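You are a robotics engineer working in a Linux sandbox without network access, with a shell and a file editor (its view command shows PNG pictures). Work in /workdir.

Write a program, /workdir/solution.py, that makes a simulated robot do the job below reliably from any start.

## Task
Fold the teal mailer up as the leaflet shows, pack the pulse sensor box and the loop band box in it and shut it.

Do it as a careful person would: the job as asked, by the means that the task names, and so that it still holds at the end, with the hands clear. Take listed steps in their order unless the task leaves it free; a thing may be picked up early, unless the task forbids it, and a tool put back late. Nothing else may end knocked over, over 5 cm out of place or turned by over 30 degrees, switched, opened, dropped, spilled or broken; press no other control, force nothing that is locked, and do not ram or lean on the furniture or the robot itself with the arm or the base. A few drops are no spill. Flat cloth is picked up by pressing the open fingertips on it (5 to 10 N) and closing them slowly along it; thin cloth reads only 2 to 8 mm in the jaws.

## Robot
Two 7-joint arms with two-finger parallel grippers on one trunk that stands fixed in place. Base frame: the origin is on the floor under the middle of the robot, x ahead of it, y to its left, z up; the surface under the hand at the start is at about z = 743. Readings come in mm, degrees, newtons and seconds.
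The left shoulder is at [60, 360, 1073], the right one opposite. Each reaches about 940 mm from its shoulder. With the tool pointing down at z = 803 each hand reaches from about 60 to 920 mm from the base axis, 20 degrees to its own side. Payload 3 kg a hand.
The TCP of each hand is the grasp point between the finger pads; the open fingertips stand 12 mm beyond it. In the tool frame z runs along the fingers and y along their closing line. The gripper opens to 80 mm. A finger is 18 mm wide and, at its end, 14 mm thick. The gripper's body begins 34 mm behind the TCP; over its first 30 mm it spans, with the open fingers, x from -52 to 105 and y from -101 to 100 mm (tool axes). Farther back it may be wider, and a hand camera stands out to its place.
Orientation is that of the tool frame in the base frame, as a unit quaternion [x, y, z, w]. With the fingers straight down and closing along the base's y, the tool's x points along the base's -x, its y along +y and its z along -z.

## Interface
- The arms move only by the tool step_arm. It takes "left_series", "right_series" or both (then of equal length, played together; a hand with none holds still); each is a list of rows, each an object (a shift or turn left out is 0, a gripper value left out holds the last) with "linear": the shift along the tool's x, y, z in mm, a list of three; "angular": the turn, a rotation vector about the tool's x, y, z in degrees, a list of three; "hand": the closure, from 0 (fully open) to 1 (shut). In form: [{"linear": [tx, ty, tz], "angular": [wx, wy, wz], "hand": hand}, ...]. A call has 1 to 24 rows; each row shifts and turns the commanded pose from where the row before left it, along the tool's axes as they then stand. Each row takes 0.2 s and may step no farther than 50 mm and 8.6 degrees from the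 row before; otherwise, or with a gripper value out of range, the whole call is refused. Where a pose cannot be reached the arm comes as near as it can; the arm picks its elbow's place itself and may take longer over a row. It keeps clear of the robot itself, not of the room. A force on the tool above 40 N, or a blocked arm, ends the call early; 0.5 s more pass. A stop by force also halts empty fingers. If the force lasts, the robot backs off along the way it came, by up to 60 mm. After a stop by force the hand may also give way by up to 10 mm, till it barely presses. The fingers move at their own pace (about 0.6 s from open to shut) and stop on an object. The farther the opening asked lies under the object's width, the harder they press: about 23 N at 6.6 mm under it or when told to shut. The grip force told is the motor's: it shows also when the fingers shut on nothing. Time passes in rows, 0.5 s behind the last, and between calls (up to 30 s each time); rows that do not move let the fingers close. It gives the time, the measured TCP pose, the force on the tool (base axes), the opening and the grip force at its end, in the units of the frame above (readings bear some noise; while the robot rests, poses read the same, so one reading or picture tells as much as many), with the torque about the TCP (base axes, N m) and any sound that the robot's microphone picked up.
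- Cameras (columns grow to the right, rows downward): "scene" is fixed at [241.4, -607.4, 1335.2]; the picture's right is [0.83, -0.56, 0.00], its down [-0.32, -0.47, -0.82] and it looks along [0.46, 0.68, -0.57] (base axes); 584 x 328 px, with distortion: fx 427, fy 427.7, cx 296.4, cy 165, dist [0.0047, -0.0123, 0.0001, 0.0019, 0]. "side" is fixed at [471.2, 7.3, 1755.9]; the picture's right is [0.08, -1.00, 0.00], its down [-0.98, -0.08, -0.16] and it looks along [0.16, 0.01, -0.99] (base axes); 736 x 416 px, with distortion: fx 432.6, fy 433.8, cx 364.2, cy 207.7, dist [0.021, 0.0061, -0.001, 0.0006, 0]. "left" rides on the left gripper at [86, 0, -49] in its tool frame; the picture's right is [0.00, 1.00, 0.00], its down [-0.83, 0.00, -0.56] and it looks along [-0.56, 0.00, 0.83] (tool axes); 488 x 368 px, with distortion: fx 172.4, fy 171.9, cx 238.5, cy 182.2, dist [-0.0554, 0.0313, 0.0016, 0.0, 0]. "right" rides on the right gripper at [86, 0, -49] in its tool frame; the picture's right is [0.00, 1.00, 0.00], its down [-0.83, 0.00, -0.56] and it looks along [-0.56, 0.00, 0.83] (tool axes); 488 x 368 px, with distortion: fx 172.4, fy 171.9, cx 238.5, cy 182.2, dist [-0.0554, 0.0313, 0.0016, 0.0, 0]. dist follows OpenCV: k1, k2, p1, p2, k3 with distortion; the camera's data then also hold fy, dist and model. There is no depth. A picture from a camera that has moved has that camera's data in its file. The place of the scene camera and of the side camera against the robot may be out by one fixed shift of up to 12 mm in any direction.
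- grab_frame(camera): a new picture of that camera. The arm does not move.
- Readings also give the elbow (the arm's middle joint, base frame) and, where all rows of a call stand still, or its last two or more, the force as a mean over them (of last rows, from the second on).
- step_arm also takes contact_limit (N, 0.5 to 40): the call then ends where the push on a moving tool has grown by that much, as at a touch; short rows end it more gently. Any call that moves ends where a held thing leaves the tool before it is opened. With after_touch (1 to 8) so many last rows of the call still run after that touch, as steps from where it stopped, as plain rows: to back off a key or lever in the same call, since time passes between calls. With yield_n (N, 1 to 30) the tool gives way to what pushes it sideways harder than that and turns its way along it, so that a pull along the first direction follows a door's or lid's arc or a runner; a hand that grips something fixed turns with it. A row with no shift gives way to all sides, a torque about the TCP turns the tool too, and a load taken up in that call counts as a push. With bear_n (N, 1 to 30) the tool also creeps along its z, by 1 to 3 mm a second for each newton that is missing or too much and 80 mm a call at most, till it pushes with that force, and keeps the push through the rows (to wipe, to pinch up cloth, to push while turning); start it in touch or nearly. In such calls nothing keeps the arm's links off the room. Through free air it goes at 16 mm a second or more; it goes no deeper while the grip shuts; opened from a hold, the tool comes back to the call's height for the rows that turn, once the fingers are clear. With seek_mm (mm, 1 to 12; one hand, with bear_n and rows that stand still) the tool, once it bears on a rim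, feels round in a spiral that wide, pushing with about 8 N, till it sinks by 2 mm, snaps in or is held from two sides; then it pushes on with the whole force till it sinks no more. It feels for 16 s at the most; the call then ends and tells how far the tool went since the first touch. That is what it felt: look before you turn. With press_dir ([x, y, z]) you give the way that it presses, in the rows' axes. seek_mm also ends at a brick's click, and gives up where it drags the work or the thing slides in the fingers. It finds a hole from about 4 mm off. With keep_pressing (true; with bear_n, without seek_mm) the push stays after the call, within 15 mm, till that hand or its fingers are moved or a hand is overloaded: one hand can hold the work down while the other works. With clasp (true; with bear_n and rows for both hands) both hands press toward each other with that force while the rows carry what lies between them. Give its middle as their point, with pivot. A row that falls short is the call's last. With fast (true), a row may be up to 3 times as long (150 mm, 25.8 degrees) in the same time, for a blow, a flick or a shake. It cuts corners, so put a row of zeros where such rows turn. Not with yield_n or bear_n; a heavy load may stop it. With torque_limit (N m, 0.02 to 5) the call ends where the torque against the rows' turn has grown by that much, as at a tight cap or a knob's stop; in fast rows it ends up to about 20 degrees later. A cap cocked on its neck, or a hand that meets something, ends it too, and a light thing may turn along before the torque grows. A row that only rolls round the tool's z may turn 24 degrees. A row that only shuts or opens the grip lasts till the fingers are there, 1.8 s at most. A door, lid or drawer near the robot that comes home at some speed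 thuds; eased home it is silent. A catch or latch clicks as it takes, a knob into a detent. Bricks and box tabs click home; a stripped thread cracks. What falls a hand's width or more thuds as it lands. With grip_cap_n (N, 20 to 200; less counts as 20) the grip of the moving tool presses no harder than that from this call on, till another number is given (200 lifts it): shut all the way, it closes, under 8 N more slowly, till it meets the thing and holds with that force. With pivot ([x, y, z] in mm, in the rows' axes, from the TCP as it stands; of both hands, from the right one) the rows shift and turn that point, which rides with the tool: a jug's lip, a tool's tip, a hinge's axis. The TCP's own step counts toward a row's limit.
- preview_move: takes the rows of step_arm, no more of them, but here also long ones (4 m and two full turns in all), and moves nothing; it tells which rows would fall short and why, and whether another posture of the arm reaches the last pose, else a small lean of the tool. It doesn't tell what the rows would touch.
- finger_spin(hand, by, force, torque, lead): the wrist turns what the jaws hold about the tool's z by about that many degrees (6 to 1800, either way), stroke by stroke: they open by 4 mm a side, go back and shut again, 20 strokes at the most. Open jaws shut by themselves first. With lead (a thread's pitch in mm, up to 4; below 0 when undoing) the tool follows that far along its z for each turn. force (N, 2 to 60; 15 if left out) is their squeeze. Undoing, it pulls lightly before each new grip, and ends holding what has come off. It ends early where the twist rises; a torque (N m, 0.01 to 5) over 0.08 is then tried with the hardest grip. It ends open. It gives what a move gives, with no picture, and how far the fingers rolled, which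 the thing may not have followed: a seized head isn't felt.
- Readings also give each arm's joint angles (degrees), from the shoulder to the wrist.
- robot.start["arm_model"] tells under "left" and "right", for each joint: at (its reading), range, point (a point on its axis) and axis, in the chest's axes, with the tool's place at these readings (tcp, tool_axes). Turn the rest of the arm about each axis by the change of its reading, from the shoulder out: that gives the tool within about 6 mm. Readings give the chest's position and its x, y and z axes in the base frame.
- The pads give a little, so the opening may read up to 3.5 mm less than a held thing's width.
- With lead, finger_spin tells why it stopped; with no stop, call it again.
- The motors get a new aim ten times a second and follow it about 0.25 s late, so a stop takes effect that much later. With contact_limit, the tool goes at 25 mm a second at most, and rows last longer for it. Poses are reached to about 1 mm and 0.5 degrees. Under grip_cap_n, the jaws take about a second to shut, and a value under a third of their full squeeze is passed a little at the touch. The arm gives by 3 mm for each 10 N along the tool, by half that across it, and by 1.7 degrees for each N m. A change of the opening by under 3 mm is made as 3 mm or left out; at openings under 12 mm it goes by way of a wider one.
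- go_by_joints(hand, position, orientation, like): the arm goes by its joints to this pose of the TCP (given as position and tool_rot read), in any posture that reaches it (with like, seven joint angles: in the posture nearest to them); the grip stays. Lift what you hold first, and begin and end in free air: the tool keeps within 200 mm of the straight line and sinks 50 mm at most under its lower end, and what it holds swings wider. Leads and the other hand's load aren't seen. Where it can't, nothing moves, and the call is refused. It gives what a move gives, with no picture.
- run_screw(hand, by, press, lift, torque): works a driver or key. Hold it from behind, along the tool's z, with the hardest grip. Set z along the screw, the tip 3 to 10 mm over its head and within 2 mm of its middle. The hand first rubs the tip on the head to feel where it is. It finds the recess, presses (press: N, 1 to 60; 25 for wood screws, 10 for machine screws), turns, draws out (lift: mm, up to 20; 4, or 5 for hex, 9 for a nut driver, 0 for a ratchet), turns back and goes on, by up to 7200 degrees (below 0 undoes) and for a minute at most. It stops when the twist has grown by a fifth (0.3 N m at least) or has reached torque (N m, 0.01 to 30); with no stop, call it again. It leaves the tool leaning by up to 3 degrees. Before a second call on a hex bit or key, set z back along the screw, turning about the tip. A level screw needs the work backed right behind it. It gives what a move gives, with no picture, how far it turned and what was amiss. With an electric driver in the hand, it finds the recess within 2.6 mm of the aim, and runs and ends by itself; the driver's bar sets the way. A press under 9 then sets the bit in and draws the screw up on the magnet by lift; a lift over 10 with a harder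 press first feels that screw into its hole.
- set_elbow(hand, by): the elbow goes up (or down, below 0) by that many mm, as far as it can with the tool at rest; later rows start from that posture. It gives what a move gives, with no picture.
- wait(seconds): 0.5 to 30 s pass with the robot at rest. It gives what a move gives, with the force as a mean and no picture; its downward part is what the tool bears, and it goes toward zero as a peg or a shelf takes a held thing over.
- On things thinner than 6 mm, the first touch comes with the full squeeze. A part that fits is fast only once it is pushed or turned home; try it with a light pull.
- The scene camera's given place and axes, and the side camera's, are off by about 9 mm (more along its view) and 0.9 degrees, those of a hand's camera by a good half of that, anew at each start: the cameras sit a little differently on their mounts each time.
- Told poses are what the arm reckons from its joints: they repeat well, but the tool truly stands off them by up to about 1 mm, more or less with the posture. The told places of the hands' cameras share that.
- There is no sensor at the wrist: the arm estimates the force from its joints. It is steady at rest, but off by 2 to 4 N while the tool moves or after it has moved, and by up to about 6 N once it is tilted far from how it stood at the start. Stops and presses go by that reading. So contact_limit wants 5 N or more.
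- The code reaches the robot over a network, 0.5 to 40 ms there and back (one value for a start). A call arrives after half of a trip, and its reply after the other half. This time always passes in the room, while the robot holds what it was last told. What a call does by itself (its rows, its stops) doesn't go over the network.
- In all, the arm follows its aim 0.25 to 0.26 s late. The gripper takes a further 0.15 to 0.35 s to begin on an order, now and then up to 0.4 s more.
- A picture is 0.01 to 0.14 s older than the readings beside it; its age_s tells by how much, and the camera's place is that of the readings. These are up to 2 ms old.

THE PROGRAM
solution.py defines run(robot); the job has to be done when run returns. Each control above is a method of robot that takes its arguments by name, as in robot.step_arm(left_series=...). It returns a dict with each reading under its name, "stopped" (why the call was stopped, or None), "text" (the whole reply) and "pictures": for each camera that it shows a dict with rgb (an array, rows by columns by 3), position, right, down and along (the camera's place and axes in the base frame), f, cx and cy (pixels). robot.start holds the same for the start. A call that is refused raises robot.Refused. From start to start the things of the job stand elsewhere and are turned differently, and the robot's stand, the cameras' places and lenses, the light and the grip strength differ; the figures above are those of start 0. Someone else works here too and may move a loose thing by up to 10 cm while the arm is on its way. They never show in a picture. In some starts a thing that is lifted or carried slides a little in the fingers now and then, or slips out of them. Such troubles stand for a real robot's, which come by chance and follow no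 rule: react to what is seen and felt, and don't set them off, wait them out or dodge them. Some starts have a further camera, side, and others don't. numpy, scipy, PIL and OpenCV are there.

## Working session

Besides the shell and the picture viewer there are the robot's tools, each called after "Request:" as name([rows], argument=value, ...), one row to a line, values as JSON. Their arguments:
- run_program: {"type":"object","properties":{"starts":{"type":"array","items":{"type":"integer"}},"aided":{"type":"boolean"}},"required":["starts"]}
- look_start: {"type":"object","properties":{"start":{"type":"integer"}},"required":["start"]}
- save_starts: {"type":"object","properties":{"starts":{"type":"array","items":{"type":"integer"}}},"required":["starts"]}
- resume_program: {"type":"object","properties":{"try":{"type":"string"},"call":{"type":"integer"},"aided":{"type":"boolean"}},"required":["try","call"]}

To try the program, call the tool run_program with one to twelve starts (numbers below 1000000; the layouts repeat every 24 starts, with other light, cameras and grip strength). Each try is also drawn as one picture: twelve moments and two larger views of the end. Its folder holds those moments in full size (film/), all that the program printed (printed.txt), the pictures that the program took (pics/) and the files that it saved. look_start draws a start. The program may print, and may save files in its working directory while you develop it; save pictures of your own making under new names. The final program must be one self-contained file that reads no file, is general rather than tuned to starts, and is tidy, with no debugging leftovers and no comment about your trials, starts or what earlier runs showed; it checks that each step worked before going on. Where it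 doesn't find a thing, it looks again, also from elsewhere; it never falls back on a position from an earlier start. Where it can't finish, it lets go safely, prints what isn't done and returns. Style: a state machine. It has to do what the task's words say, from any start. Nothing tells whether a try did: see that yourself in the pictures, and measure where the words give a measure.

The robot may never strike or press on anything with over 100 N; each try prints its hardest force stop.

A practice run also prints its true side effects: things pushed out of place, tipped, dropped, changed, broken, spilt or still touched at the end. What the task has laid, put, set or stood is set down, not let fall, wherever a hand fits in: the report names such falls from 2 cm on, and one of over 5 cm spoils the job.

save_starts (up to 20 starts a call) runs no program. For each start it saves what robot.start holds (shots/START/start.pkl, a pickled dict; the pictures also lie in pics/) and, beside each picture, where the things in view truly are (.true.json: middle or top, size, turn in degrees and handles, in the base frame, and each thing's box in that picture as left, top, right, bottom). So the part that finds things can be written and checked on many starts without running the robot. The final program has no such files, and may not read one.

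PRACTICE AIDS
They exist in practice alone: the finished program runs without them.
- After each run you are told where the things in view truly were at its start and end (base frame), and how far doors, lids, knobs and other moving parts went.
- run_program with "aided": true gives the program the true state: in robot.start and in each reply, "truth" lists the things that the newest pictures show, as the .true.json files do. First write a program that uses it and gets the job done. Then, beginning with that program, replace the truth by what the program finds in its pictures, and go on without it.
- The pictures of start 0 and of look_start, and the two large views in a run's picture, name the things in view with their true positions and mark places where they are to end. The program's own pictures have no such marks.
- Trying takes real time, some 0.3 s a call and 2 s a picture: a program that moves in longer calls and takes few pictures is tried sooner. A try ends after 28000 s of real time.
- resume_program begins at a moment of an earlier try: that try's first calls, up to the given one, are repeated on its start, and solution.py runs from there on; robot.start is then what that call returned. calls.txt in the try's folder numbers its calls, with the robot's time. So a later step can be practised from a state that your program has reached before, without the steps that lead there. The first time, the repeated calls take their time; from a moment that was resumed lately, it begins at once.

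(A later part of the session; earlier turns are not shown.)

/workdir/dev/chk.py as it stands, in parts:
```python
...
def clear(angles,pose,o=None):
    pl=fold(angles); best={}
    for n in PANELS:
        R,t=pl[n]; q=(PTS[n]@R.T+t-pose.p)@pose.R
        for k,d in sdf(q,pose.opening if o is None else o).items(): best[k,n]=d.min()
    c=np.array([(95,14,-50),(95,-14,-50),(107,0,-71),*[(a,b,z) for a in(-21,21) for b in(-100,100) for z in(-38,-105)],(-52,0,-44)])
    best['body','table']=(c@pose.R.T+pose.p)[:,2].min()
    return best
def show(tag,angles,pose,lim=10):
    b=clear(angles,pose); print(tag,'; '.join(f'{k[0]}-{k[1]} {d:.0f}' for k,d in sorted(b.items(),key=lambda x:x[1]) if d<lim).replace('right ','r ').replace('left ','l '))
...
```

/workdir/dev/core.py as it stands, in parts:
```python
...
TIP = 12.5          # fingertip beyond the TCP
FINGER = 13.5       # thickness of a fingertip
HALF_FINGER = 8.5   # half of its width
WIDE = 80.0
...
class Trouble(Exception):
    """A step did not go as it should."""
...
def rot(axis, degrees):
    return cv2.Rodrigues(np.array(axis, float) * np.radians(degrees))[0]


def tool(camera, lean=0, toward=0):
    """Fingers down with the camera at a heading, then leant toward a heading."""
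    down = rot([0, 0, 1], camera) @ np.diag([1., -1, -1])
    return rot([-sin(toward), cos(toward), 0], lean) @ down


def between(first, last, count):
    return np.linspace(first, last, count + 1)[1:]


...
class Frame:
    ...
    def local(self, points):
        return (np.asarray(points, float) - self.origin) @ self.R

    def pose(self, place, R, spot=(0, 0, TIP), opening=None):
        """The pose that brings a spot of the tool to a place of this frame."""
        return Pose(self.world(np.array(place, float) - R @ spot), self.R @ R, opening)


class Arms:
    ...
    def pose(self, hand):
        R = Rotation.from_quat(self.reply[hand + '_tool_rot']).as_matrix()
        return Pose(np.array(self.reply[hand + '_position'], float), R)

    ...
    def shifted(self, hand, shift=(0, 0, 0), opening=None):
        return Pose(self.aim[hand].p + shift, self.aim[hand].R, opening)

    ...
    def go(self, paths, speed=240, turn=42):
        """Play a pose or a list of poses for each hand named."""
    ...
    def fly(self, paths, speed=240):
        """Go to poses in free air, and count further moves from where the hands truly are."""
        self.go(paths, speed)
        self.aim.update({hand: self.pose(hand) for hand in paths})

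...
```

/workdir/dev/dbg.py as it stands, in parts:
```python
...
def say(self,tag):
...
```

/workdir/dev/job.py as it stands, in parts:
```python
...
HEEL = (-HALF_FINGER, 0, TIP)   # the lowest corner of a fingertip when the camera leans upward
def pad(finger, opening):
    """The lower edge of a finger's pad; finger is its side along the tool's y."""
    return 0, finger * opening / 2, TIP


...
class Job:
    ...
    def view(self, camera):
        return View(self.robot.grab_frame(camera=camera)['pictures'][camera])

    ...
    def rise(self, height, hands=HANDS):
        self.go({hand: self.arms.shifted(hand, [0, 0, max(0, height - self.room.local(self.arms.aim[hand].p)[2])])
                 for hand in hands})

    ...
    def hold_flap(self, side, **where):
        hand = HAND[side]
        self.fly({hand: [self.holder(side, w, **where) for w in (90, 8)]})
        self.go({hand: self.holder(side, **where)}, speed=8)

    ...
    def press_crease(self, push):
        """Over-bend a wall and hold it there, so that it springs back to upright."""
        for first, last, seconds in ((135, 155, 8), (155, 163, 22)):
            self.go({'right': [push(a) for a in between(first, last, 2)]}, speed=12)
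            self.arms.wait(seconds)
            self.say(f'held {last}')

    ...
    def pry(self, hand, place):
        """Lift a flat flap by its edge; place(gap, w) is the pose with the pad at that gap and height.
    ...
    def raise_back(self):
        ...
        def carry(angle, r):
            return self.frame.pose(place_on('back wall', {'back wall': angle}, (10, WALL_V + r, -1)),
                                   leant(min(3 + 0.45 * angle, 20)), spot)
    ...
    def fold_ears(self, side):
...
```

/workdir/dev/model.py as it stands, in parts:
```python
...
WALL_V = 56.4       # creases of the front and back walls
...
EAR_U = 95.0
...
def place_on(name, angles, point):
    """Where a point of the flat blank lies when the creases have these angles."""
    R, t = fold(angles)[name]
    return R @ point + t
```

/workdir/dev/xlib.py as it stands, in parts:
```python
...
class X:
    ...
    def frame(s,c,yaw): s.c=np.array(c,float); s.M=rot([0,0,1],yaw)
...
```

```bash
cd /workdir; dev/log
```

```text
# 035_start0
53 == raise_back t=109 at [540. -68.] -87 llag 0.0,2.0,7.2 | F94 lf-35 rf-35
59 down llag 0.1,-0.0,3.5 rlag -0.2,-0.1,1.6 | 
61 pried llag -0.0,-0.9,3.7 rlag 1.9,1.3,0.6 | moved -1,-2,0 y-1 t0 | 
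62 carry 10 | moved -1,-3,0 y-1 t0 | B5 L6 T2
63 carry 30 | moved -1,-3,0 y-1 t0 | B-0 L0
64 carry 60 rlag 0.4,-1.0,0.1 | moved -1,-3,0 y-1 t0 | 
65 carry 92 rlag -0.3,0.1,1.1 | moved -1,-3,0 y-1 t0 | 
68 == crease_back t=138 at [536. -67.] -88 llag -0.9,-0.9,-1.2 | F94 lf-35 rf-35
72 over llag -0.4,0.1,4.9 rlag -0.8,-0.2,0.3 | 
73 slid rlag 0.2,-1.2,-0.0 | 
75 held 155 | 
77 held 163 | 
80 == right_ears t=193 at [536. -67.] -88 | F94 lf-35 rf-35
82 front | 
84 held llag -5.4,2.6,4.8 rlag 3.3,0.9,0.5 | moved -36,26,1 y4 t0 | F97 rf31
85 free llag -3.1,2.3,4.8 rlag 0.7,-0.0,-0.1 | moved -35,30,0 y6 t0 | F95 rf8
87 back | moved -35,30,0 y6 t0 | 
90 held rlag 1.2,1.1,-0.5 | moved -34,30,0 y6 t0 | F90 rf4
92 free rlag 1.3,-0.5,-1.0 | moved -34,30,0 y6 t0 | 
92 == left_ears t=245 at [536. -67.] -88 | moved -34,30,0 y6 t0 | F89 lf-35 rf4
100 front rlag 0.3,0.6,4.4 | rf2
102 held llag 1.3,0.1,0.3 rlag 2.5,1.2,4.4 | moved 15,27,0 y-11 t0 | F94 lf4 rf-1
103 free | moved 14,28,0 y-11 t0 | 
105 back rlag 1.5,1.1,4.4 | moved 14,28,0 y-11 t0 | 
108 held | moved 15,26,0 y-11 t0 | F87 lf1
110 free llag 0.9,0.8,-0.1 | moved 15,26,0 y-11 t0 | F85
115 == right_side t=315 at [592. -43.] -93 | F85
```

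```bash
cd /workdir
dev/rep job.py <<'E'
    def behind_lid(self, angle, lean=55, depth=18):
        """The right hand's outer finger under the side edge of the tuck flap."""
        place = place_on('back wall', {'back wall': angle}, (81, 248, 0))
        return self.frame.pose(place, tool(-90, lean, 0), (HALF_FINGER, -WIDE / 2, TIP - depth), WIDE)

    def raise_back(self):
        def edge(gap, w):
            return self.frame.pose([81 + gap, 246, w], tool(-90, 3, 0), pad(-1, WIDE), WIDE)

        def roll(w, lean):
            return self.frame.pose([78, 246, w], tool(-90, lean, 0), (0, -WIDE / 2, TIP - 1))
        self.fly({'right': edge(30, 100)})
        self.hold_floor()
        self.pry('right', edge)
        self.go({'right': [roll(16, 10), roll(22, 25)]}, speed=10, turn=15)
        self.say('rolled')
        self.go({'right': [roll(26, 40), roll(32, 55)]}, speed=15, turn=20)
        self.say('rolled')
        self.go({'right': [self.behind_lid(14, depth=6), self.behind_lid(22)]}, speed=30)
        self.say('under')
        self.go({'right': [self.behind_lid(a) for a in between(22, 80, 6)]}, speed=100)
        self.say('up')
        self.go({'right': [self.behind_lid(a) for a in between(80, 28, 5)]}, speed=120)
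        self.rise(100, ['left'])
        self.view('side')
        self.look()
        return 'crease_back'

    def crease_back(self):
        def push(angle, r=50):
            u, aside, away = (np.interp(angle, (90, 112, 135), values) for values in
                              ((72, 66, 53), (55, 55, 0), (0, 20, 20)))
            return self.frame.pose(place_on('back wall', {'back wall': angle}, (u, WALL_V + r, 0)),
                                   rot([1, 0, 0], -away) @ tool(-90, aside, 0), (HALF_FINGER, -WIDE / 2 - FINGER, TIP))
        self.hold_flap(-1, u=192)
        self.go({'right': [self.behind_lid(a) for a in np.linspace(28, 85, 6)]
                 + [push(a, 162) for a in np.linspace(95, 135, 6)]}, speed=100)
        self.say('over')
        self.go({'right': push(135)}, speed=50)
        self.say('slid')
        self.press_crease(push)
        self.go({'right': [push(140), push(135, 162)] + [push(a, 162) for a in between(135, 95, 5)]
                 + [self.behind_lid(80)]}, speed=100)
        self.go({'right': self.arms.shifted('right', self.frame.R @ [120, 0, 50])})
        self.view('side')
        self.look()
        return 'right_ears'

    def hold_floor(self):
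        def press(w):
            return self.frame.pose([-42, 0, w], tool(-90), opening=WIDE)
        self.rise(100, ['left'])
        self.fly({'left': [press(90), press(8)]})
        self.go({'left': press(-2)}, speed=8)
#####
                             (side * (EAR_U + 37), -WALL_V - 28 - up, -9))
            return self.frame.pose(place, tool(-90, 5, -90), (0, side * (WIDE + FINGER) / 2, TIP), WIDE)
=====
                             (side * (EAR_U + 40), -WALL_V - np.interp(angle, (20, 50, 85), (10, 16, 28)) - up, 0))
            corner = (np.interp(angle, (80, 100), (-HALF_FINGER, HALF_FINGER)),
                      side * (WIDE / 2 + np.interp(angle, (-10, 10), (0, FINGER))), TIP)
            return self.frame.pose(place, tool(-90, np.interp(angle, (20, 60), (22, 4)), -90), corner, WIDE)
#####
((0, -25, -55, -85, -90, -90), (38, 35, 33, 28, 26, 34), (45, 41, 41, 38, 37, 38)))
=====
((0, -15, -35, -85, -90, -90), (38, 34, 32, 28, 26, 34), (45, 42, 42, 38, 37, 38)))
#####
WALL_V + 36, 0)) + (side * out, 0, up)
=====
WALL_V + np.interp(angle, (-40, -10, 30, 75), (20, 10, 10, 36)), 0))
            place += side * out, 0, up
E
cat > /tmp/t.py <<'E'
exec(open('/workdir/dev/chk.py').read())
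j=Job.__new__(Job); j.frame=O; P=[]
j.go=j.fly=lambda p,**k:P.append(p['right']); j.view=j.say=j.look=lambda *a:0; j.hold_flap=lambda *a,**k:0
class A_: wait=shifted=lambda *a:0
j.arms=A_(); j.fold_ears(1)
A={'front wall':92,'back wall':92,'right back ear':-35}
for n,path,end in(('front',P[1],150),('back',P[4],152)):
    for a,p in zip(between(-55 if n=='front' else -45,end,10),path): A[f'right {n} ear']=a; show(f'{a:.0f}',A,p,6)
    A[f'right {n} ear']=85
P.clear(); j.crease_back()
for a,p in zip([*np.linspace(28,85,6),*np.linspace(95,135,6),135],P[0]+[P[1]]): show(f'{a:.0f}',{'front wall':94,'back wall':a},p._replace(opening=80),8)
E
python3 /tmp/t.py; dev/mk 032_start0 raise_back; python3 dev/dry.py 2>/dev/null
```

```text
-34 finger-r front ear 2
-14 finger-r front ear 2
6 finger-r front ear 2
27 body-front wall -6; body-r front ear -4; finger-r front ear 2; finger-r outer wall 6
48 body-front wall -4; body-r front ear -2; finger-r front ear 0
68 finger-r front ear -4
88 finger-r front ear -4
109 finger-r front ear -1
130 finger-r front ear -1
150 finger-r front ear -1
-25 finger-r back ear -7
-6 finger-r back ear -6
14 finger-r back ear -6
34 finger-r back ear -2
54 finger-r back ear -1
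73 finger-r back ear 0; block-r lid wing 5
93 finger-r back ear 1; finger-r front ear 4
113 finger-r back ear 2; finger-r front ear 4; body-r front ear 6
132 finger-r back ear 3
152 finger-r back ear 3
28 finger-tuck flap 1
39 finger-tuck flap 1
51 finger-tuck flap 1
62 finger-tuck flap 1
74 finger-tuck flap 1; finger-lid 7
85 finger-tuck flap 1; finger-lid 3
95 finger-lid 2; finger-tuck flap 3; body-r lid wing 6
103 finger-lid 2; body-r lid wing 5; finger-tuck flap 5
111 finger-lid 2; body-r lid wing 2; finger-tuck flap 7
119 finger-lid 2; finger-tuck flap 8
127 finger-lid 2
135 finger-lid 2
135 finger-back wall 2
resume 032_start0 call 53
 left_ears t=131 at [540. -68.] -87 | F94? lf-35? rf-35?
112 == right_side t=194 at [540. -68.] -87 | F94? lf-35? rf-35?
```

```bash
cd /workdir; dev/rep job.py <<'E'
(20, 50, 85), (10, 16, 28)
=====
(10, 45, 85), (10, 22, 28)
#####
np.interp(angle, (20, 60), (22, 4))
=====
np.interp(angle, (30, 70), (32, 4))
E
python3 /tmp/t.py | sed -n 3,6p; dev/mk 032_start0 raise_back
```

```text
6 finger-r front ear 2
27 body-r front ear 1; body-front wall 2; finger-r front ear 2
48 body-front wall 0; finger-r front ear 2; body-r front ear 2
68 finger-r front ear -3
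resume 032_start0 call 53
```

Request:
resume_program(try="032_start0", call=53, aided=true)

```text
start 0: the program ran to its end; ended at 253 s after 41 calls; force stops 0; side effects: none; picture: runs/036_start0/film.png
truly, at the start (base frame, mm): teal mailer middle [568.0, 10.0, 745.0], turned -70.0 degrees; pulse sensor box middle [747.0, 370.0, 752.0], turned -172.0 degrees; teal mailer inside top [572.0, 12.0, 746.0], turned -70.0 degrees; loop band box middle [621.0, -292.0, 752.0], turned -76.0 degrees; teal mailer right front ear middle [527.0, -131.0, 745.0], turned to -0.0 degrees (shut 90.0, open 0.0); teal mailer right outer wall middle [611.0, -111.0, 745.0], turned to -0.0 degrees (shut 90.0, open 0.0); teal mailer right wall top middle [622.0, -143.0, 745.0], turned to 0.0 degrees (shut 90.0, open 0.0); teal mailer left inner wall middle [502.0, 195.0, 745.0], turned to 0.0 degrees (shut 90.0, open 0.0); teal mailer right inner wall middle [633.0, -174.0, 745.0], turned to 0.0 degrees (shut 90.0, open 0.0); teal mailer front wall middle [486.0, -18.0, 745.0], turned to 0.0 degrees (shut 90.0, open 0.0); teal mailer left wall top middle [514.0, 164.0, 745.0], turned to 0.0 degrees (shut 90.0, open 0.0); teal mailer left outer wall middle [525.0, 132.0, 745.0], turned to -0.0 degrees (shut 90.0, open 0.0); teal mailer left front ear middle [447.0, 95.0, 745.0], turned to -0.0 degrees (shut 90.0, open 0.0); teal mailer right back ear middle [689.0, -74.0, 745.0], turned to 0.0 degrees (shut 90.0, open 0.0); teal mailer left back ear middle [609.0, 152.0, 745.0], turned to 0.0 degrees (shut 90.0, open 0.0); teal mailer back wall middle [650.0, 40.0, 745.0], turned to -0.0 degrees (shut 90.0, open 0.0)
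truly, at the end (base frame, mm): teal mailer middle [556.0, -33.0, 745.0], turned -84.0 degrees; pulse sensor box middle [555.0, 421.0, 752.0], turned 180.0 degrees; teal mailer inside top [560.0, -32.0, 747.0], turned -84.0 degrees; loop band box middle [539.0, -467.0, 752.0], turned 0.0 degrees; teal mailer right inner wall middle [576.0, -228.0, 746.0], turned to 1.1 degrees (shut 90.0, open 0.0); teal mailer right wall top middle [573.0, -195.0, 745.0], turned to 1.0 degrees (shut 90.0, open 0.0); teal mailer right front ear middle [530.0, -144.0, 775.0], turned to 59.5 degrees (shut 90.0, open 0.0); teal mailer left front ear middle [471.0, 75.0, 773.0], turned to -35.0 degrees (shut 90.0, open 0.0); teal mailer left inner wall middle [535.0, 162.0, 745.0], turned to 0.0 degrees (shut 90.0, open 0.0); teal mailer right outer wall middle [569.0, -161.0, 745.0], turned to 0.0 degrees (shut 90.0, open 0.0); teal mailer left wall top middle [539.0, 129.0, 745.0], turned to 0.1 degrees (shut 90.0, open 0.0); teal mailer left outer wall middle [542.0, 96.0, 745.0], turned to -0.0 degrees (shut 90.0, open 0.0); teal mailer right back ear middle [653.0, -143.0, 745.0], turned to 0.0 degrees (shut 90.0, open 0.0); teal mailer left back ear middle [628.0, 96.0, 746.0], turned to 1.3 degrees (shut 90.0, open 0.0); teal mailer front wall middle [498.0, -39.0, 775.0], turned to 86.9 degrees (shut 90.0, open 0.0); teal mailer right lid wing middle [739.0, -123.0, 745.0], turned to 0.0 degrees (shut 90.0, open 0.0)
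truly, parts that move: teal mailer right front ear turns from 90 (shut) to 0 (open) degrees: -0 at the start, -35 to 103.6 on the way, 59.5 at the end; teal mailer right outer wall turns from 90 (shut) to 0 (open) degrees: -0 at the start, -6.7 to -0 on the way, 0 at the end; teal mailer right wall top turns from 90 (shut) to 0 (open) degrees: 0 at the start, 0 to 1.1 on the way, 1 at the end; teal mailer left inner wall turns from 90 (shut) to 0 (open) degrees: 0 at the start, 0 to 0.1 on the way, 0 at the end; teal mailer right inner wall turns from 90 (shut) to 0 (open) degrees: 0 at the start, 0 to 1.2 on the way, 1.1 at the end; teal mailer front wall turns from 90 (shut) to 0 (open) degrees: 0 at the start, 0 to 100.2 on the way, 86.9 at the end; teal mailer left wall top turns from 90 (shut) to 0 (open) degrees: 0 at the start, -0.1 to 0.8 on the way, 0.1 at the end; teal mailer left outer wall turns from 90 (shut) to 0 (open) degrees: -0 at the start, -0 to 3.9 on the way, -0 at the end
```

```bash
cd /workdir; dev/log
```

```text
# 036_start0
53 == raise_back t=109 at [540. -68.] -87 llag 0.0,2.0,7.2 | F94 lf-35 rf-35
59 down llag 0.9,0.4,5.3 rlag 1.0,0.6,1.5 | 
61 pried | moved -1,1,0 y1 t0 | 
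62 rolled | moved -1,1,0 y1 t0 | 
63 rolled rlag 0.4,0.3,1.0 | moved -1,1,0 y1 t0 | 
64 under | moved -1,1,0 y1 t0 | 
65 up | moved -1,1,0 y1 t0 | 
68 == crease_back t=140 at [541. -67.] -86 | F94 lf-35 rf-35
71 over llag 0.0,0.3,4.8 rlag -0.1,0.8,1.1 | 
72 slid | 
74 held 155 | 
76 held 163 | 
79 == right_ears t=194 at [541. -67.] -86 rlag 1.3,1.4,1.1 | F94 lf-35 rf-35?
81 front | 
83 held llag -4.9,2.5,4.6 rlag 7.0,1.7,1.5 | moved -35,26,7 y5 t4 | F100 lb4 lo4 rf41 ro-7
84 free llag -2.1,1.9,4.9 rlag 0.1,1.3,-0.6 | moved -35,33,0 y7 t0 | F95 lb1 lo0 rf13 ro-0
86 back | moved -34,32,0 y7 t0 | 
88 held llag -1.9,0.7,5.0 rlag 0.2,1.0,1.4 | moved -35,20,0 y3 t0 | F91 rf104
90 free llag -1.0,0.8,4.8 rlag -1.5,1.3,0.3 | moved -33,17,0 y2 t0 | F87 rf60
90 == left_ears t=248 at [541. -67.] -86 | moved -33,17,0 y2 t0 | F87 lf-35 rf60
  ! 94 right hand out of reach, approached as far as the arm can: row 6 (row 6: joint 5, 6 at its end (1 is at the shoulder); short by 7.0 mm and 6.0 degrees)
Trouble('a move ended early: out of reach')
94 ABORT | moved -33,17,0 y2 t0 | 
[  3.   2.  19. 147.  49.  30.  53.] [ -17.   30.   32.  111.  164.  -33. -129.]
```

```bash
cd /workdir; dev/rep job.py <<'E'
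def pry(self, hand, place):
=====
def pry(self, hand, place, squeeze=4.5):
#####
place(-4.5, -0.8)
=====
place(-squeeze, -0.8)
#####
place(-4.5, 6)
=====
place(-squeeze, 6)
#####
return -4.5 +
=====
return -squeeze +
#####
self.pry('right', edge)
=====
self.pry('right', edge, 9)
#####
[78, 246, w]
=====
[72 - lean / 20, 246, w]
#####
        self.say('under')
=====
        self.say('under')
        self.look()
        if self.angles['back wall'] < 8:
            raise Trouble('the back wall stays flat')
E
cat > dev/x2.py <<'E'
def right_ears(self):
    go=self.go
    def slow(p,**k):
        P=p.get('right')
        if isinstance(P,list) and len(P)==10:
            for i,q in enumerate(P):
                go({'right':q},**k); self.say(f's{i}')
                if np.linalg.norm(self.frame.local(self.robot.T['teal mailer']['centre'])[:2])>12: self.view('right'); self.view('left'); raise Trouble('moved')
        else: go(p,**k)
    self.rise(30,['left']); self.hold_flap(-1,u=145)
    self.go=slow
    self.fold_ears(1)
Job.right_ears=right_ears
E
dev/mk x2.py 032_start0 raise_back
```

```text
resume 032_start0 call 53
```

Request:
resume_program(try="032_start0", call=53, aided=true)

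```text
start 0: the program ran to its end; ended at 133 s after 11 calls; force stops 0; side effects: member box is still touched; picture: runs/037_start0/film.png
truly, at the start (base frame, mm): teal mailer middle [568.0, 10.0, 745.0], turned -70.0 degrees; pulse sensor box middle [747.0, 370.0, 752.0], turned -172.0 degrees; teal mailer inside top [572.0, 12.0, 746.0], turned -70.0 degrees; loop band box middle [621.0, -292.0, 752.0], turned -76.0 degrees; teal mailer right front ear middle [527.0, -131.0, 745.0], turned to -0.0 degrees (shut 90.0, open 0.0); teal mailer right outer wall middle [611.0, -111.0, 745.0], turned to -0.0 degrees (shut 90.0, open 0.0); teal mailer right wall top middle [622.0, -143.0, 745.0], turned to 0.0 degrees (shut 90.0, open 0.0); teal mailer left inner wall middle [502.0, 195.0, 745.0], turned to 0.0 degrees (shut 90.0, open 0.0); teal mailer right inner wall middle [633.0, -174.0, 745.0], turned to 0.0 degrees (shut 90.0, open 0.0); teal mailer front wall middle [486.0, -18.0, 745.0], turned to 0.0 degrees (shut 90.0, open 0.0); teal mailer left wall top middle [514.0, 164.0, 745.0], turned to 0.0 degrees (shut 90.0, open 0.0); teal mailer left outer wall middle [525.0, 132.0, 745.0], turned to -0.0 degrees (shut 90.0, open 0.0); teal mailer left front ear middle [447.0, 95.0, 745.0], turned to -0.0 degrees (shut 90.0, open 0.0); teal mailer right back ear middle [689.0, -74.0, 745.0], turned to 0.0 degrees (shut 90.0, open 0.0); teal mailer left back ear middle [609.0, 152.0, 745.0], turned to 0.0 degrees (shut 90.0, open 0.0); teal mailer back wall middle [650.0, 40.0, 745.0], turned to -0.0 degrees (shut 90.0, open 0.0)
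truly, at the end (base frame, mm): teal mailer middle [542.0, -66.0, 745.0], turned -85.0 degrees; pulse sensor box middle [555.0, 421.0, 752.0], turned 180.0 degrees; teal mailer inside top [546.0, -66.0, 746.0], turned -85.0 degrees; loop band box middle [539.0, -467.0, 752.0], turned 0.0 degrees; teal mailer front wall middle [488.0, -71.0, 775.0], turned to 94.4 degrees (shut 90.0, open 0.0); teal mailer left outer wall middle [532.0, 62.0, 745.0], turned to 0.0 degrees (shut 90.0, open 0.0); teal mailer back wall middle [629.0, -59.0, 745.0], turned to -0.0 degrees (shut 90.0, open 0.0); teal mailer left front ear middle [464.0, 43.0, 775.0], turned to -35.0 degrees (shut 90.0, open 0.0); teal mailer left back ear middle [618.0, 60.0, 746.0], turned to 1.3 degrees (shut 90.0, open 0.0); teal mailer tuck flap middle [796.0, -46.0, 745.0], turned to 0.0 degrees (shut 90.0, open 0.0); teal mailer left wall top middle [529.0, 96.0, 745.0], turned to 0.8 degrees (shut 90.0, open 0.0); teal mailer right lid wing middle [724.0, -161.0, 745.0], turned to 0.0 degrees (shut 90.0, open 0.0); teal mailer lid middle [714.0, -52.0, 745.0], turned to 0.1 degrees (shut 90.0, open 0.0); teal mailer left inner wall middle [526.0, 129.0, 746.0], turned to 0.0 degrees (shut 90.0, open 0.0); teal mailer right outer wall middle [553.0, -195.0, 745.0], turned to 0.0 degrees (shut 90.0, open 0.0); teal mailer right front ear middle [483.0, -187.0, 775.0], turned to -35.0 degrees (shut 90.0, open 0.0)
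truly, parts that move: teal mailer right front ear turns from 90 (shut) to 0 (open) degrees: -0 at the start, -35 to -0 on the way, -35 at the end; teal mailer right outer wall turns from 90 (shut) to 0 (open) degrees: -0 at the start, -0 to -0 on the way, 0 at the end; teal mailer right wall top turns from 90 (shut) to 0 (open) degrees: 0 at the start, 0 to 0 on the way, -0 at the end; teal mailer left inner wall turns from 90 (shut) to 0 (open) degrees: 0 at the start, 0 to 0 on the way, 0 at the end; teal mailer right inner wall turns from 90 (shut) to 0 (open) degrees: 0 at the start, 0 to 0 on the way, 0 at the end; teal mailer front wall turns from 90 (shut) to 0 (open) degrees: 0 at the start, 0 to 94.4 on the way, 94.4 at the end; teal mailer left wall top turns from 90 (shut) to 0 (open) degrees: 0 at the start, 0 to 0.8 on the way, 0.8 at the end; teal mailer left outer wall turns from 90 (shut) to 0 (open) degrees: -0 at the start, -0 to -0 on the way, 0 at the end
```

```bash
cd /workdir; dev/log
```

```text
# 037_start0
53 == raise_back t=109 at [540. -68.] -87 llag 0.0,2.0,7.2 | F94 lf-35 rf-35
59 down llag 0.9,0.4,5.3 rlag 1.0,0.6,1.5 | 
61 pried rlag 0.7,0.1,0.2 | moved -2,2,0 y2 t0 | 
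62 rolled llag 0.3,1.2,5.3 | moved -2,2,0 y2 t0 | 
63 rolled rlag -0.1,-0.2,1.2 | moved -2,2,0 y2 t0 | 
64 under rlag 1.5,0.2,0.6 | moved -2,2,0 y2 t0 | 
Trouble('the back wall stays flat')
64 ABORT | 
[ 33.  41.   6. 110.  -8.  29.  48.] [-20.  69.  46.  74.  17.  49. -14.]
```

```bash
cd /workdir
dev/rep job.py <<'E'
        self.hold_floor()
        self.pry('right', edge, 9)
=====
        self.hold_flap(-1, u=112, v=192, opening=0)
        self.pry('right', edge, 5)
#####
[72 - lean / 20, 246, w]
=====
[76 - lean / 20, 242, w]
#####
[81 + gap, 246, w]
=====
[81 + gap, 242, w]
#####
    def holder(self, side, w=-1.5, u=132, v=0, opening=60):
        return self.frame.pose([side * u, v, w], tool(90 + 90 * side, 38, 90 - 90 * side), HEEL, opening)
#####
        self.go({'right': [self.behind_lid(14, depth=6), self.behind_lid(22)]}, speed=30)
        self.say('under')
        self.look()
        if self.angles['back wall'] < 8:
            raise Trouble('the back wall stays flat')
=====
        self.go({'right': self.behind_lid(12)}, speed=20)
        self.say('under')
        self.hold_floor()
        self.look()
        if self.angles['back wall'] < 3:
            raise Trouble('the back wall stays flat')
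E
dev/mk x2.py 032_start0 raise_back; python3 dev/dry.py 2>/dev/null
```

```text
resume 032_start0 call 53
pry self.go({hand: place(-squeeze, -0.8)}, speed=8) | near 17 
pry self.go({hand: place(-squeeze, 6)}, speed=5) | near 17 
raise_back self.go({'right': [roll(16, 10), roll(22, 25)]}, speed=10, turn=15) | near 17 
53 == raise_back t=0 at [540. -68.] -87 | F94? lf-35? rf-35?
Trouble('the back wall stays flat')
```

Request:
resume_program(try="032_start0", call=53, aided=true)

```text
start 0: the program ran to its end; ended at 137 s after 13 calls; force stops 0; side effects: member box is still touched; picture: runs/038_start0/film.png
truly, at the start (base frame, mm): teal mailer middle [568.0, 10.0, 745.0], turned -70.0 degrees; pulse sensor box middle [747.0, 370.0, 752.0], turned -172.0 degrees; teal mailer inside top [572.0, 12.0, 746.0], turned -70.0 degrees; loop band box middle [621.0, -292.0, 752.0], turned -76.0 degrees; teal mailer right front ear middle [527.0, -131.0, 745.0], turned to -0.0 degrees (shut 90.0, open 0.0); teal mailer right outer wall middle [611.0, -111.0, 745.0], turned to -0.0 degrees (shut 90.0, open 0.0); teal mailer right wall top middle [622.0, -143.0, 745.0], turned to 0.0 degrees (shut 90.0, open 0.0); teal mailer left inner wall middle [502.0, 195.0, 745.0], turned to 0.0 degrees (shut 90.0, open 0.0); teal mailer right inner wall middle [633.0, -174.0, 745.0], turned to 0.0 degrees (shut 90.0, open 0.0); teal mailer front wall middle [486.0, -18.0, 745.0], turned to 0.0 degrees (shut 90.0, open 0.0); teal mailer left wall top middle [514.0, 164.0, 745.0], turned to 0.0 degrees (shut 90.0, open 0.0); teal mailer left outer wall middle [525.0, 132.0, 745.0], turned to -0.0 degrees (shut 90.0, open 0.0); teal mailer left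 front ear middle [447.0, 95.0, 745.0], turned to -0.0 degrees (shut 90.0, open 0.0); teal mailer right back ear middle [689.0, -74.0, 745.0], turned to 0.0 degrees (shut 90.0, open 0.0); teal mailer left back ear middle [609.0, 152.0, 745.0], turned to 0.0 degrees (shut 90.0, open 0.0); teal mailer back wall middle [650.0, 40.0, 745.0], turned to -0.0 degrees (shut 90.0, open 0.0)
truly, at the end (base frame, mm): teal mailer middle [542.0, -68.0, 745.0], turned -87.0 degrees; pulse sensor box middle [555.0, 421.0, 752.0], turned 180.0 degrees; teal mailer inside top [546.0, -67.0, 746.0], turned -87.0 degrees; loop band box middle [539.0, -467.0, 752.0], turned 0.0 degrees; teal mailer front wall middle [488.0, -70.0, 775.0], turned to 94.2 degrees (shut 90.0, open 0.0); teal mailer tuck flap middle [796.0, -55.0, 746.0], turned to 1.0 degrees (shut 90.0, open 0.0); teal mailer left outer wall middle [536.0, 61.0, 745.0], turned to 0.1 degrees (shut 90.0, open 0.0); teal mailer back wall middle [629.0, -63.0, 745.0], turned to -0.0 degrees (shut 90.0, open 0.0); teal mailer left front ear middle [468.0, 44.0, 775.0], turned to -35.0 degrees (shut 90.0, open 0.0); teal mailer lid middle [715.0, -59.0, 745.0], turned to 0.3 degrees (shut 90.0, open 0.0); teal mailer right lid wing middle [721.0, -169.0, 745.0], turned to 0.4 degrees (shut 90.0, open 0.0); teal mailer left back ear middle [622.0, 56.0, 745.0], turned to 0.6 degrees (shut 90.0, open 0.0); teal mailer left wall top middle [535.0, 95.0, 745.0], turned to 0.8 degrees (shut 90.0, open 0.0); teal mailer left inner wall middle [533.0, 128.0, 746.0], turned to 0.1 degrees (shut 90.0, open 0.0); teal mailer right outer wall middle [549.0, -197.0, 745.0], turned to 0.0 degrees (shut 90.0, open 0.0); teal mailer right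 front ear middle [479.0, -186.0, 775.0], turned to -35.0 degrees (shut 90.0, open 0.0)
truly, parts that move: teal mailer right front ear turns from 90 (shut) to 0 (open) degrees: -0 at the start, -35 to -0 on the way, -35 at the end; teal mailer right outer wall turns from 90 (shut) to 0 (open) degrees: -0 at the start, -0 to -0 on the way, 0 at the end; teal mailer right wall top turns from 90 (shut) to 0 (open) degrees: 0 at the start, 0 to 0 on the way, -0 at the end; teal mailer left inner wall turns from 90 (shut) to 0 (open) degrees: 0 at the start, 0 to 0.1 on the way, 0.1 at the end; teal mailer right inner wall turns from 90 (shut) to 0 (open) degrees: 0 at the start, 0 to 0 on the way, 0 at the end; teal mailer front wall turns from 90 (shut) to 0 (open) degrees: 0 at the start, 0 to 94.4 on the way, 94.2 at the end; teal mailer left wall top turns from 90 (shut) to 0 (open) degrees: 0 at the start, 0 to 0.8 on the way, 0.8 at the end; teal mailer left outer wall turns from 90 (shut) to 0 (open) degrees: -0 at the start, -0 to 6.9 on the way, 0.1 at the end
```

```bash
cd /workdir; dev/log
```

```text
# 038_start0
53 == raise_back t=109 at [540. -68.] -87 llag 0.0,2.0,7.2 | F94 lf-35 rf-35
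58 down llag 0.5,0.1,4.9 rlag 0.6,1.5,1.3 | moved 1,1,0 y-1 t0 | 
60 pried llag -2.8,0.4,4.8 rlag 4.9,1.9,-1.6 | moved -2,1,2 y-1 t1 | 
61 rolled rlag 4.9,2.0,0.1 | moved -3,2,12 y-1 t7 | lb7 lo7 lw7
62 rolled llag -1.9,0.9,4.9 | moved -1,3,0 y0 t0 | lb1 lo0 lw-0
63 under | moved -1,3,0 y0 t0 | 
Trouble('the back wall stays flat')
66 ABORT llag 0.3,0.6,5.3 | 
[ 36.  40.   3. 110.  -4.  29.  45.] [-18.  74.  45.  67.  16.  51. -14.]
```

```bash
cd /workdir && ls dev runs | head -100 && cat dev/core.py
```

```text
dev:
cam.py
chk.py
core.py
dbg.py
dry.py
e1.py
e2.py
eyes.py
geo.py
handv.py
job.py
log
m.py
mk
model.py
mont.py
o2.py
ortho.py
rep
sum.py
tops.py
tops2.py
tri.py
up.py
x1.py
x2.py
xlib.py

runs:
003_start0
004_start0
005_start0
006_start0
007_start0
008_start0
009_start11
010_start11
011_start11
012_start11
013_start0
014_start11
015_start11
015_start35
016_start35
016_start59
016_start83
017_start83
018_start35
019_start35
020_start35
021_start35
022_start35
023_start35
024_start35
025_start35
026_start35
027_start35
028_start0
028_start4
029_start0
030_start0
030_start6
031_start0
032_start0
033_start0
034_start0
035_start0
036_start0
037_start0
038_start0
"""Fold the teal mailer, pack the two small boxes in it and shut it.

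Lengths are in mm and angles in degrees. Most poses are given in the mailer's
frame: the origin lies on the table under the middle of its floor, u points to
its right, v toward its lid and w up.
"""
import re
from collections import namedtuple

import cv2
import numpy as np
from scipy.optimize import least_squares
from scipy.spatial.transform import Rotation

HANDS = ('left', 'right')
HAND = {-1: 'left', 1: 'right'}
SIDE = {'left': -1, 'right': 1}
TIP = 12.5          # fingertip beyond the TCP
FINGER = 13.5       # thickness of a fingertip
HALF_FINGER = 8.5   # half of its width
WIDE = 80.0

Pose = namedtuple('Pose', 'p R opening', defaults=[None])


class Trouble(Exception):
    """A step did not go as it should."""


def cos(degrees):
    return np.cos(np.radians(degrees))


def sin(degrees):
    return np.sin(np.radians(degrees))


def wrap(degrees, period=360):
    return (degrees + period / 2) % period - period / 2


def heading(vector):
    return np.degrees(np.arctan2(vector[1], vector[0]))


def rot(axis, degrees):
    return cv2.Rodrigues(np.array(axis, float) * np.radians(degrees))[0]


def tool(camera, lean=0, toward=0):
    """Fingers down with the camera at a heading, then leant toward a heading."""
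    down = rot([0, 0, 1], camera) @ np.diag([1., -1, -1])
    return rot([-sin(toward), cos(toward), 0], lean) @ down


def between(first, last, count):
    return np.linspace(first, last, count + 1)[1:]


def step(start, end):
    """The shift and the turn from one pose to another, in the axes of the first."""
    return (end.p - start.p) @ start.R, Rotation.from_matrix(start.R.T @ end.R).as_rotvec(degrees=True)


class Frame:
    """A level frame on the table, in which poses of the hands are given."""

    def __init__(self, x, y, z, yaw=0):
        self.origin = np.array([x, y, z], float)
        self.yaw = yaw
        self.R = rot([0, 0, 1], yaw)

    def world(self, points):
        return self.origin + np.asarray(points, float) @ self.R.T

    def local(self, points):
        return (np.asarray(points, float) - self.origin) @ self.R

    def pose(self, place, R, spot=(0, 0, TIP), opening=None):
        """The pose that brings a spot of the tool to a place of this frame."""
        return Pose(self.world(np.array(place, float) - R @ spot), self.R @ R, opening)


class Arms:
    """Moves the hands along waypoints."""

    def __init__(self, robot):
        self.robot = robot
        self.reply = robot.start
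        self.aim = {hand: self.pose(hand) for hand in HANDS}

    def pose(self, hand):
        R = Rotation.from_quat(self.reply[hand + '_tool_rot']).as_matrix()
        return Pose(np.array(self.reply[hand + '_position'], float), R)

    def spot(self, hand, spot=(0, 0, TIP)):
        p, R, _ = self.pose(hand)
        return p + R @ spot

    def opening(self, hand):
        return self.reply[hand + '_gripper_width']

    def lag(self, hand):
        """How far the hand is held back from where it aims."""
        return self.pose(hand).p - self.aim[hand].p

    def shifted(self, hand, shift=(0, 0, 0), opening=None):
        return Pose(self.aim[hand].p + shift, self.aim[hand].R, opening)

    def rows(self, paths, speed, turn):
        """The poses of the hands for each row along the paths."""
        rows, now = [], dict(self.aim)
        for k in range(max(map(len, paths.values()))):
            goals = {hand: path[min(k, len(path) - 1)] for hand, path in paths.items()}
            steps = {hand: step(now[hand], goal) for hand, goal in goals.items()}
            seconds = max(max(np.linalg.norm(shift) / speed, np.linalg.norm(twist) / turn)
                          for shift, twist in steps.values())
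            for part in between(0, 1, max(1, int(np.ceil(seconds / 0.2 - 1e-6)))):
                rows.append({hand: Pose(now[hand].p + now[hand].R @ shift * part,
                                        now[hand].R @ rot(twist, part), goals[hand].opening)
                             for hand, (shift, twist) in steps.items()})
            now.update(goals)
        return rows

    def go(self, paths, speed=240, turn=42):
        """Play a pose or a list of poses for each hand named."""
        rows = self.rows({hand: [path] if isinstance(path, Pose) else path
                          for hand, path in paths.items()}, speed, turn)
        while rows:
            series = {hand: [] for hand in rows[0]}
            for row in rows[:24]:
                for hand, pose in row.items():
                    shift, twist = step(self.aim[hand], pose)
                    series[hand].append({'linear': shift.tolist(), 'angular': twist.tolist()})
                    if pose.opening is not None:
                        series[hand][-1]['hand'] = float(np.clip(1 - pose.opening / WIDE, 0, 1))
                self.aim.update(row)
            self.reply = self.robot.step_arm(**{hand + '_series': series[hand] for hand in series})
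            fault = self.reply['stopped'] or ('out of reach' in self.reply['text'] and 'out of reach')
            if not fault:
                rows = rows[24:]
                continue
            wanted, self.aim = self.aim, {hand: self.pose(hand) for hand in HANDS}
            # Card that slides out from between the fingers ends the call, but is no reason to stop.
            slid = re.search(r'row (\d+).*left the tool', fault)
            if not slid:
                raise Trouble(f'a move ended early: {fault}')
            rows = [{**wanted, **row} for row in rows[min(int(slid[1]), len(rows)) - 1:]]
            rows[:1] = self.rows({hand: [pose] for hand, pose in rows[0].items()}, 15, turn)

    def fly(self, paths, speed=240):
        """Go to poses in free air, and count further moves from where the hands truly are."""
        self.go(paths, speed)
        self.aim.update({hand: self.pose(hand) for hand in paths})

    def grip(self, hand, opening):
        self.go({hand: self.shifted(hand, opening=opening)})

    def wait(self, seconds):
        self.reply = self.robot.wait(seconds=seconds)
```

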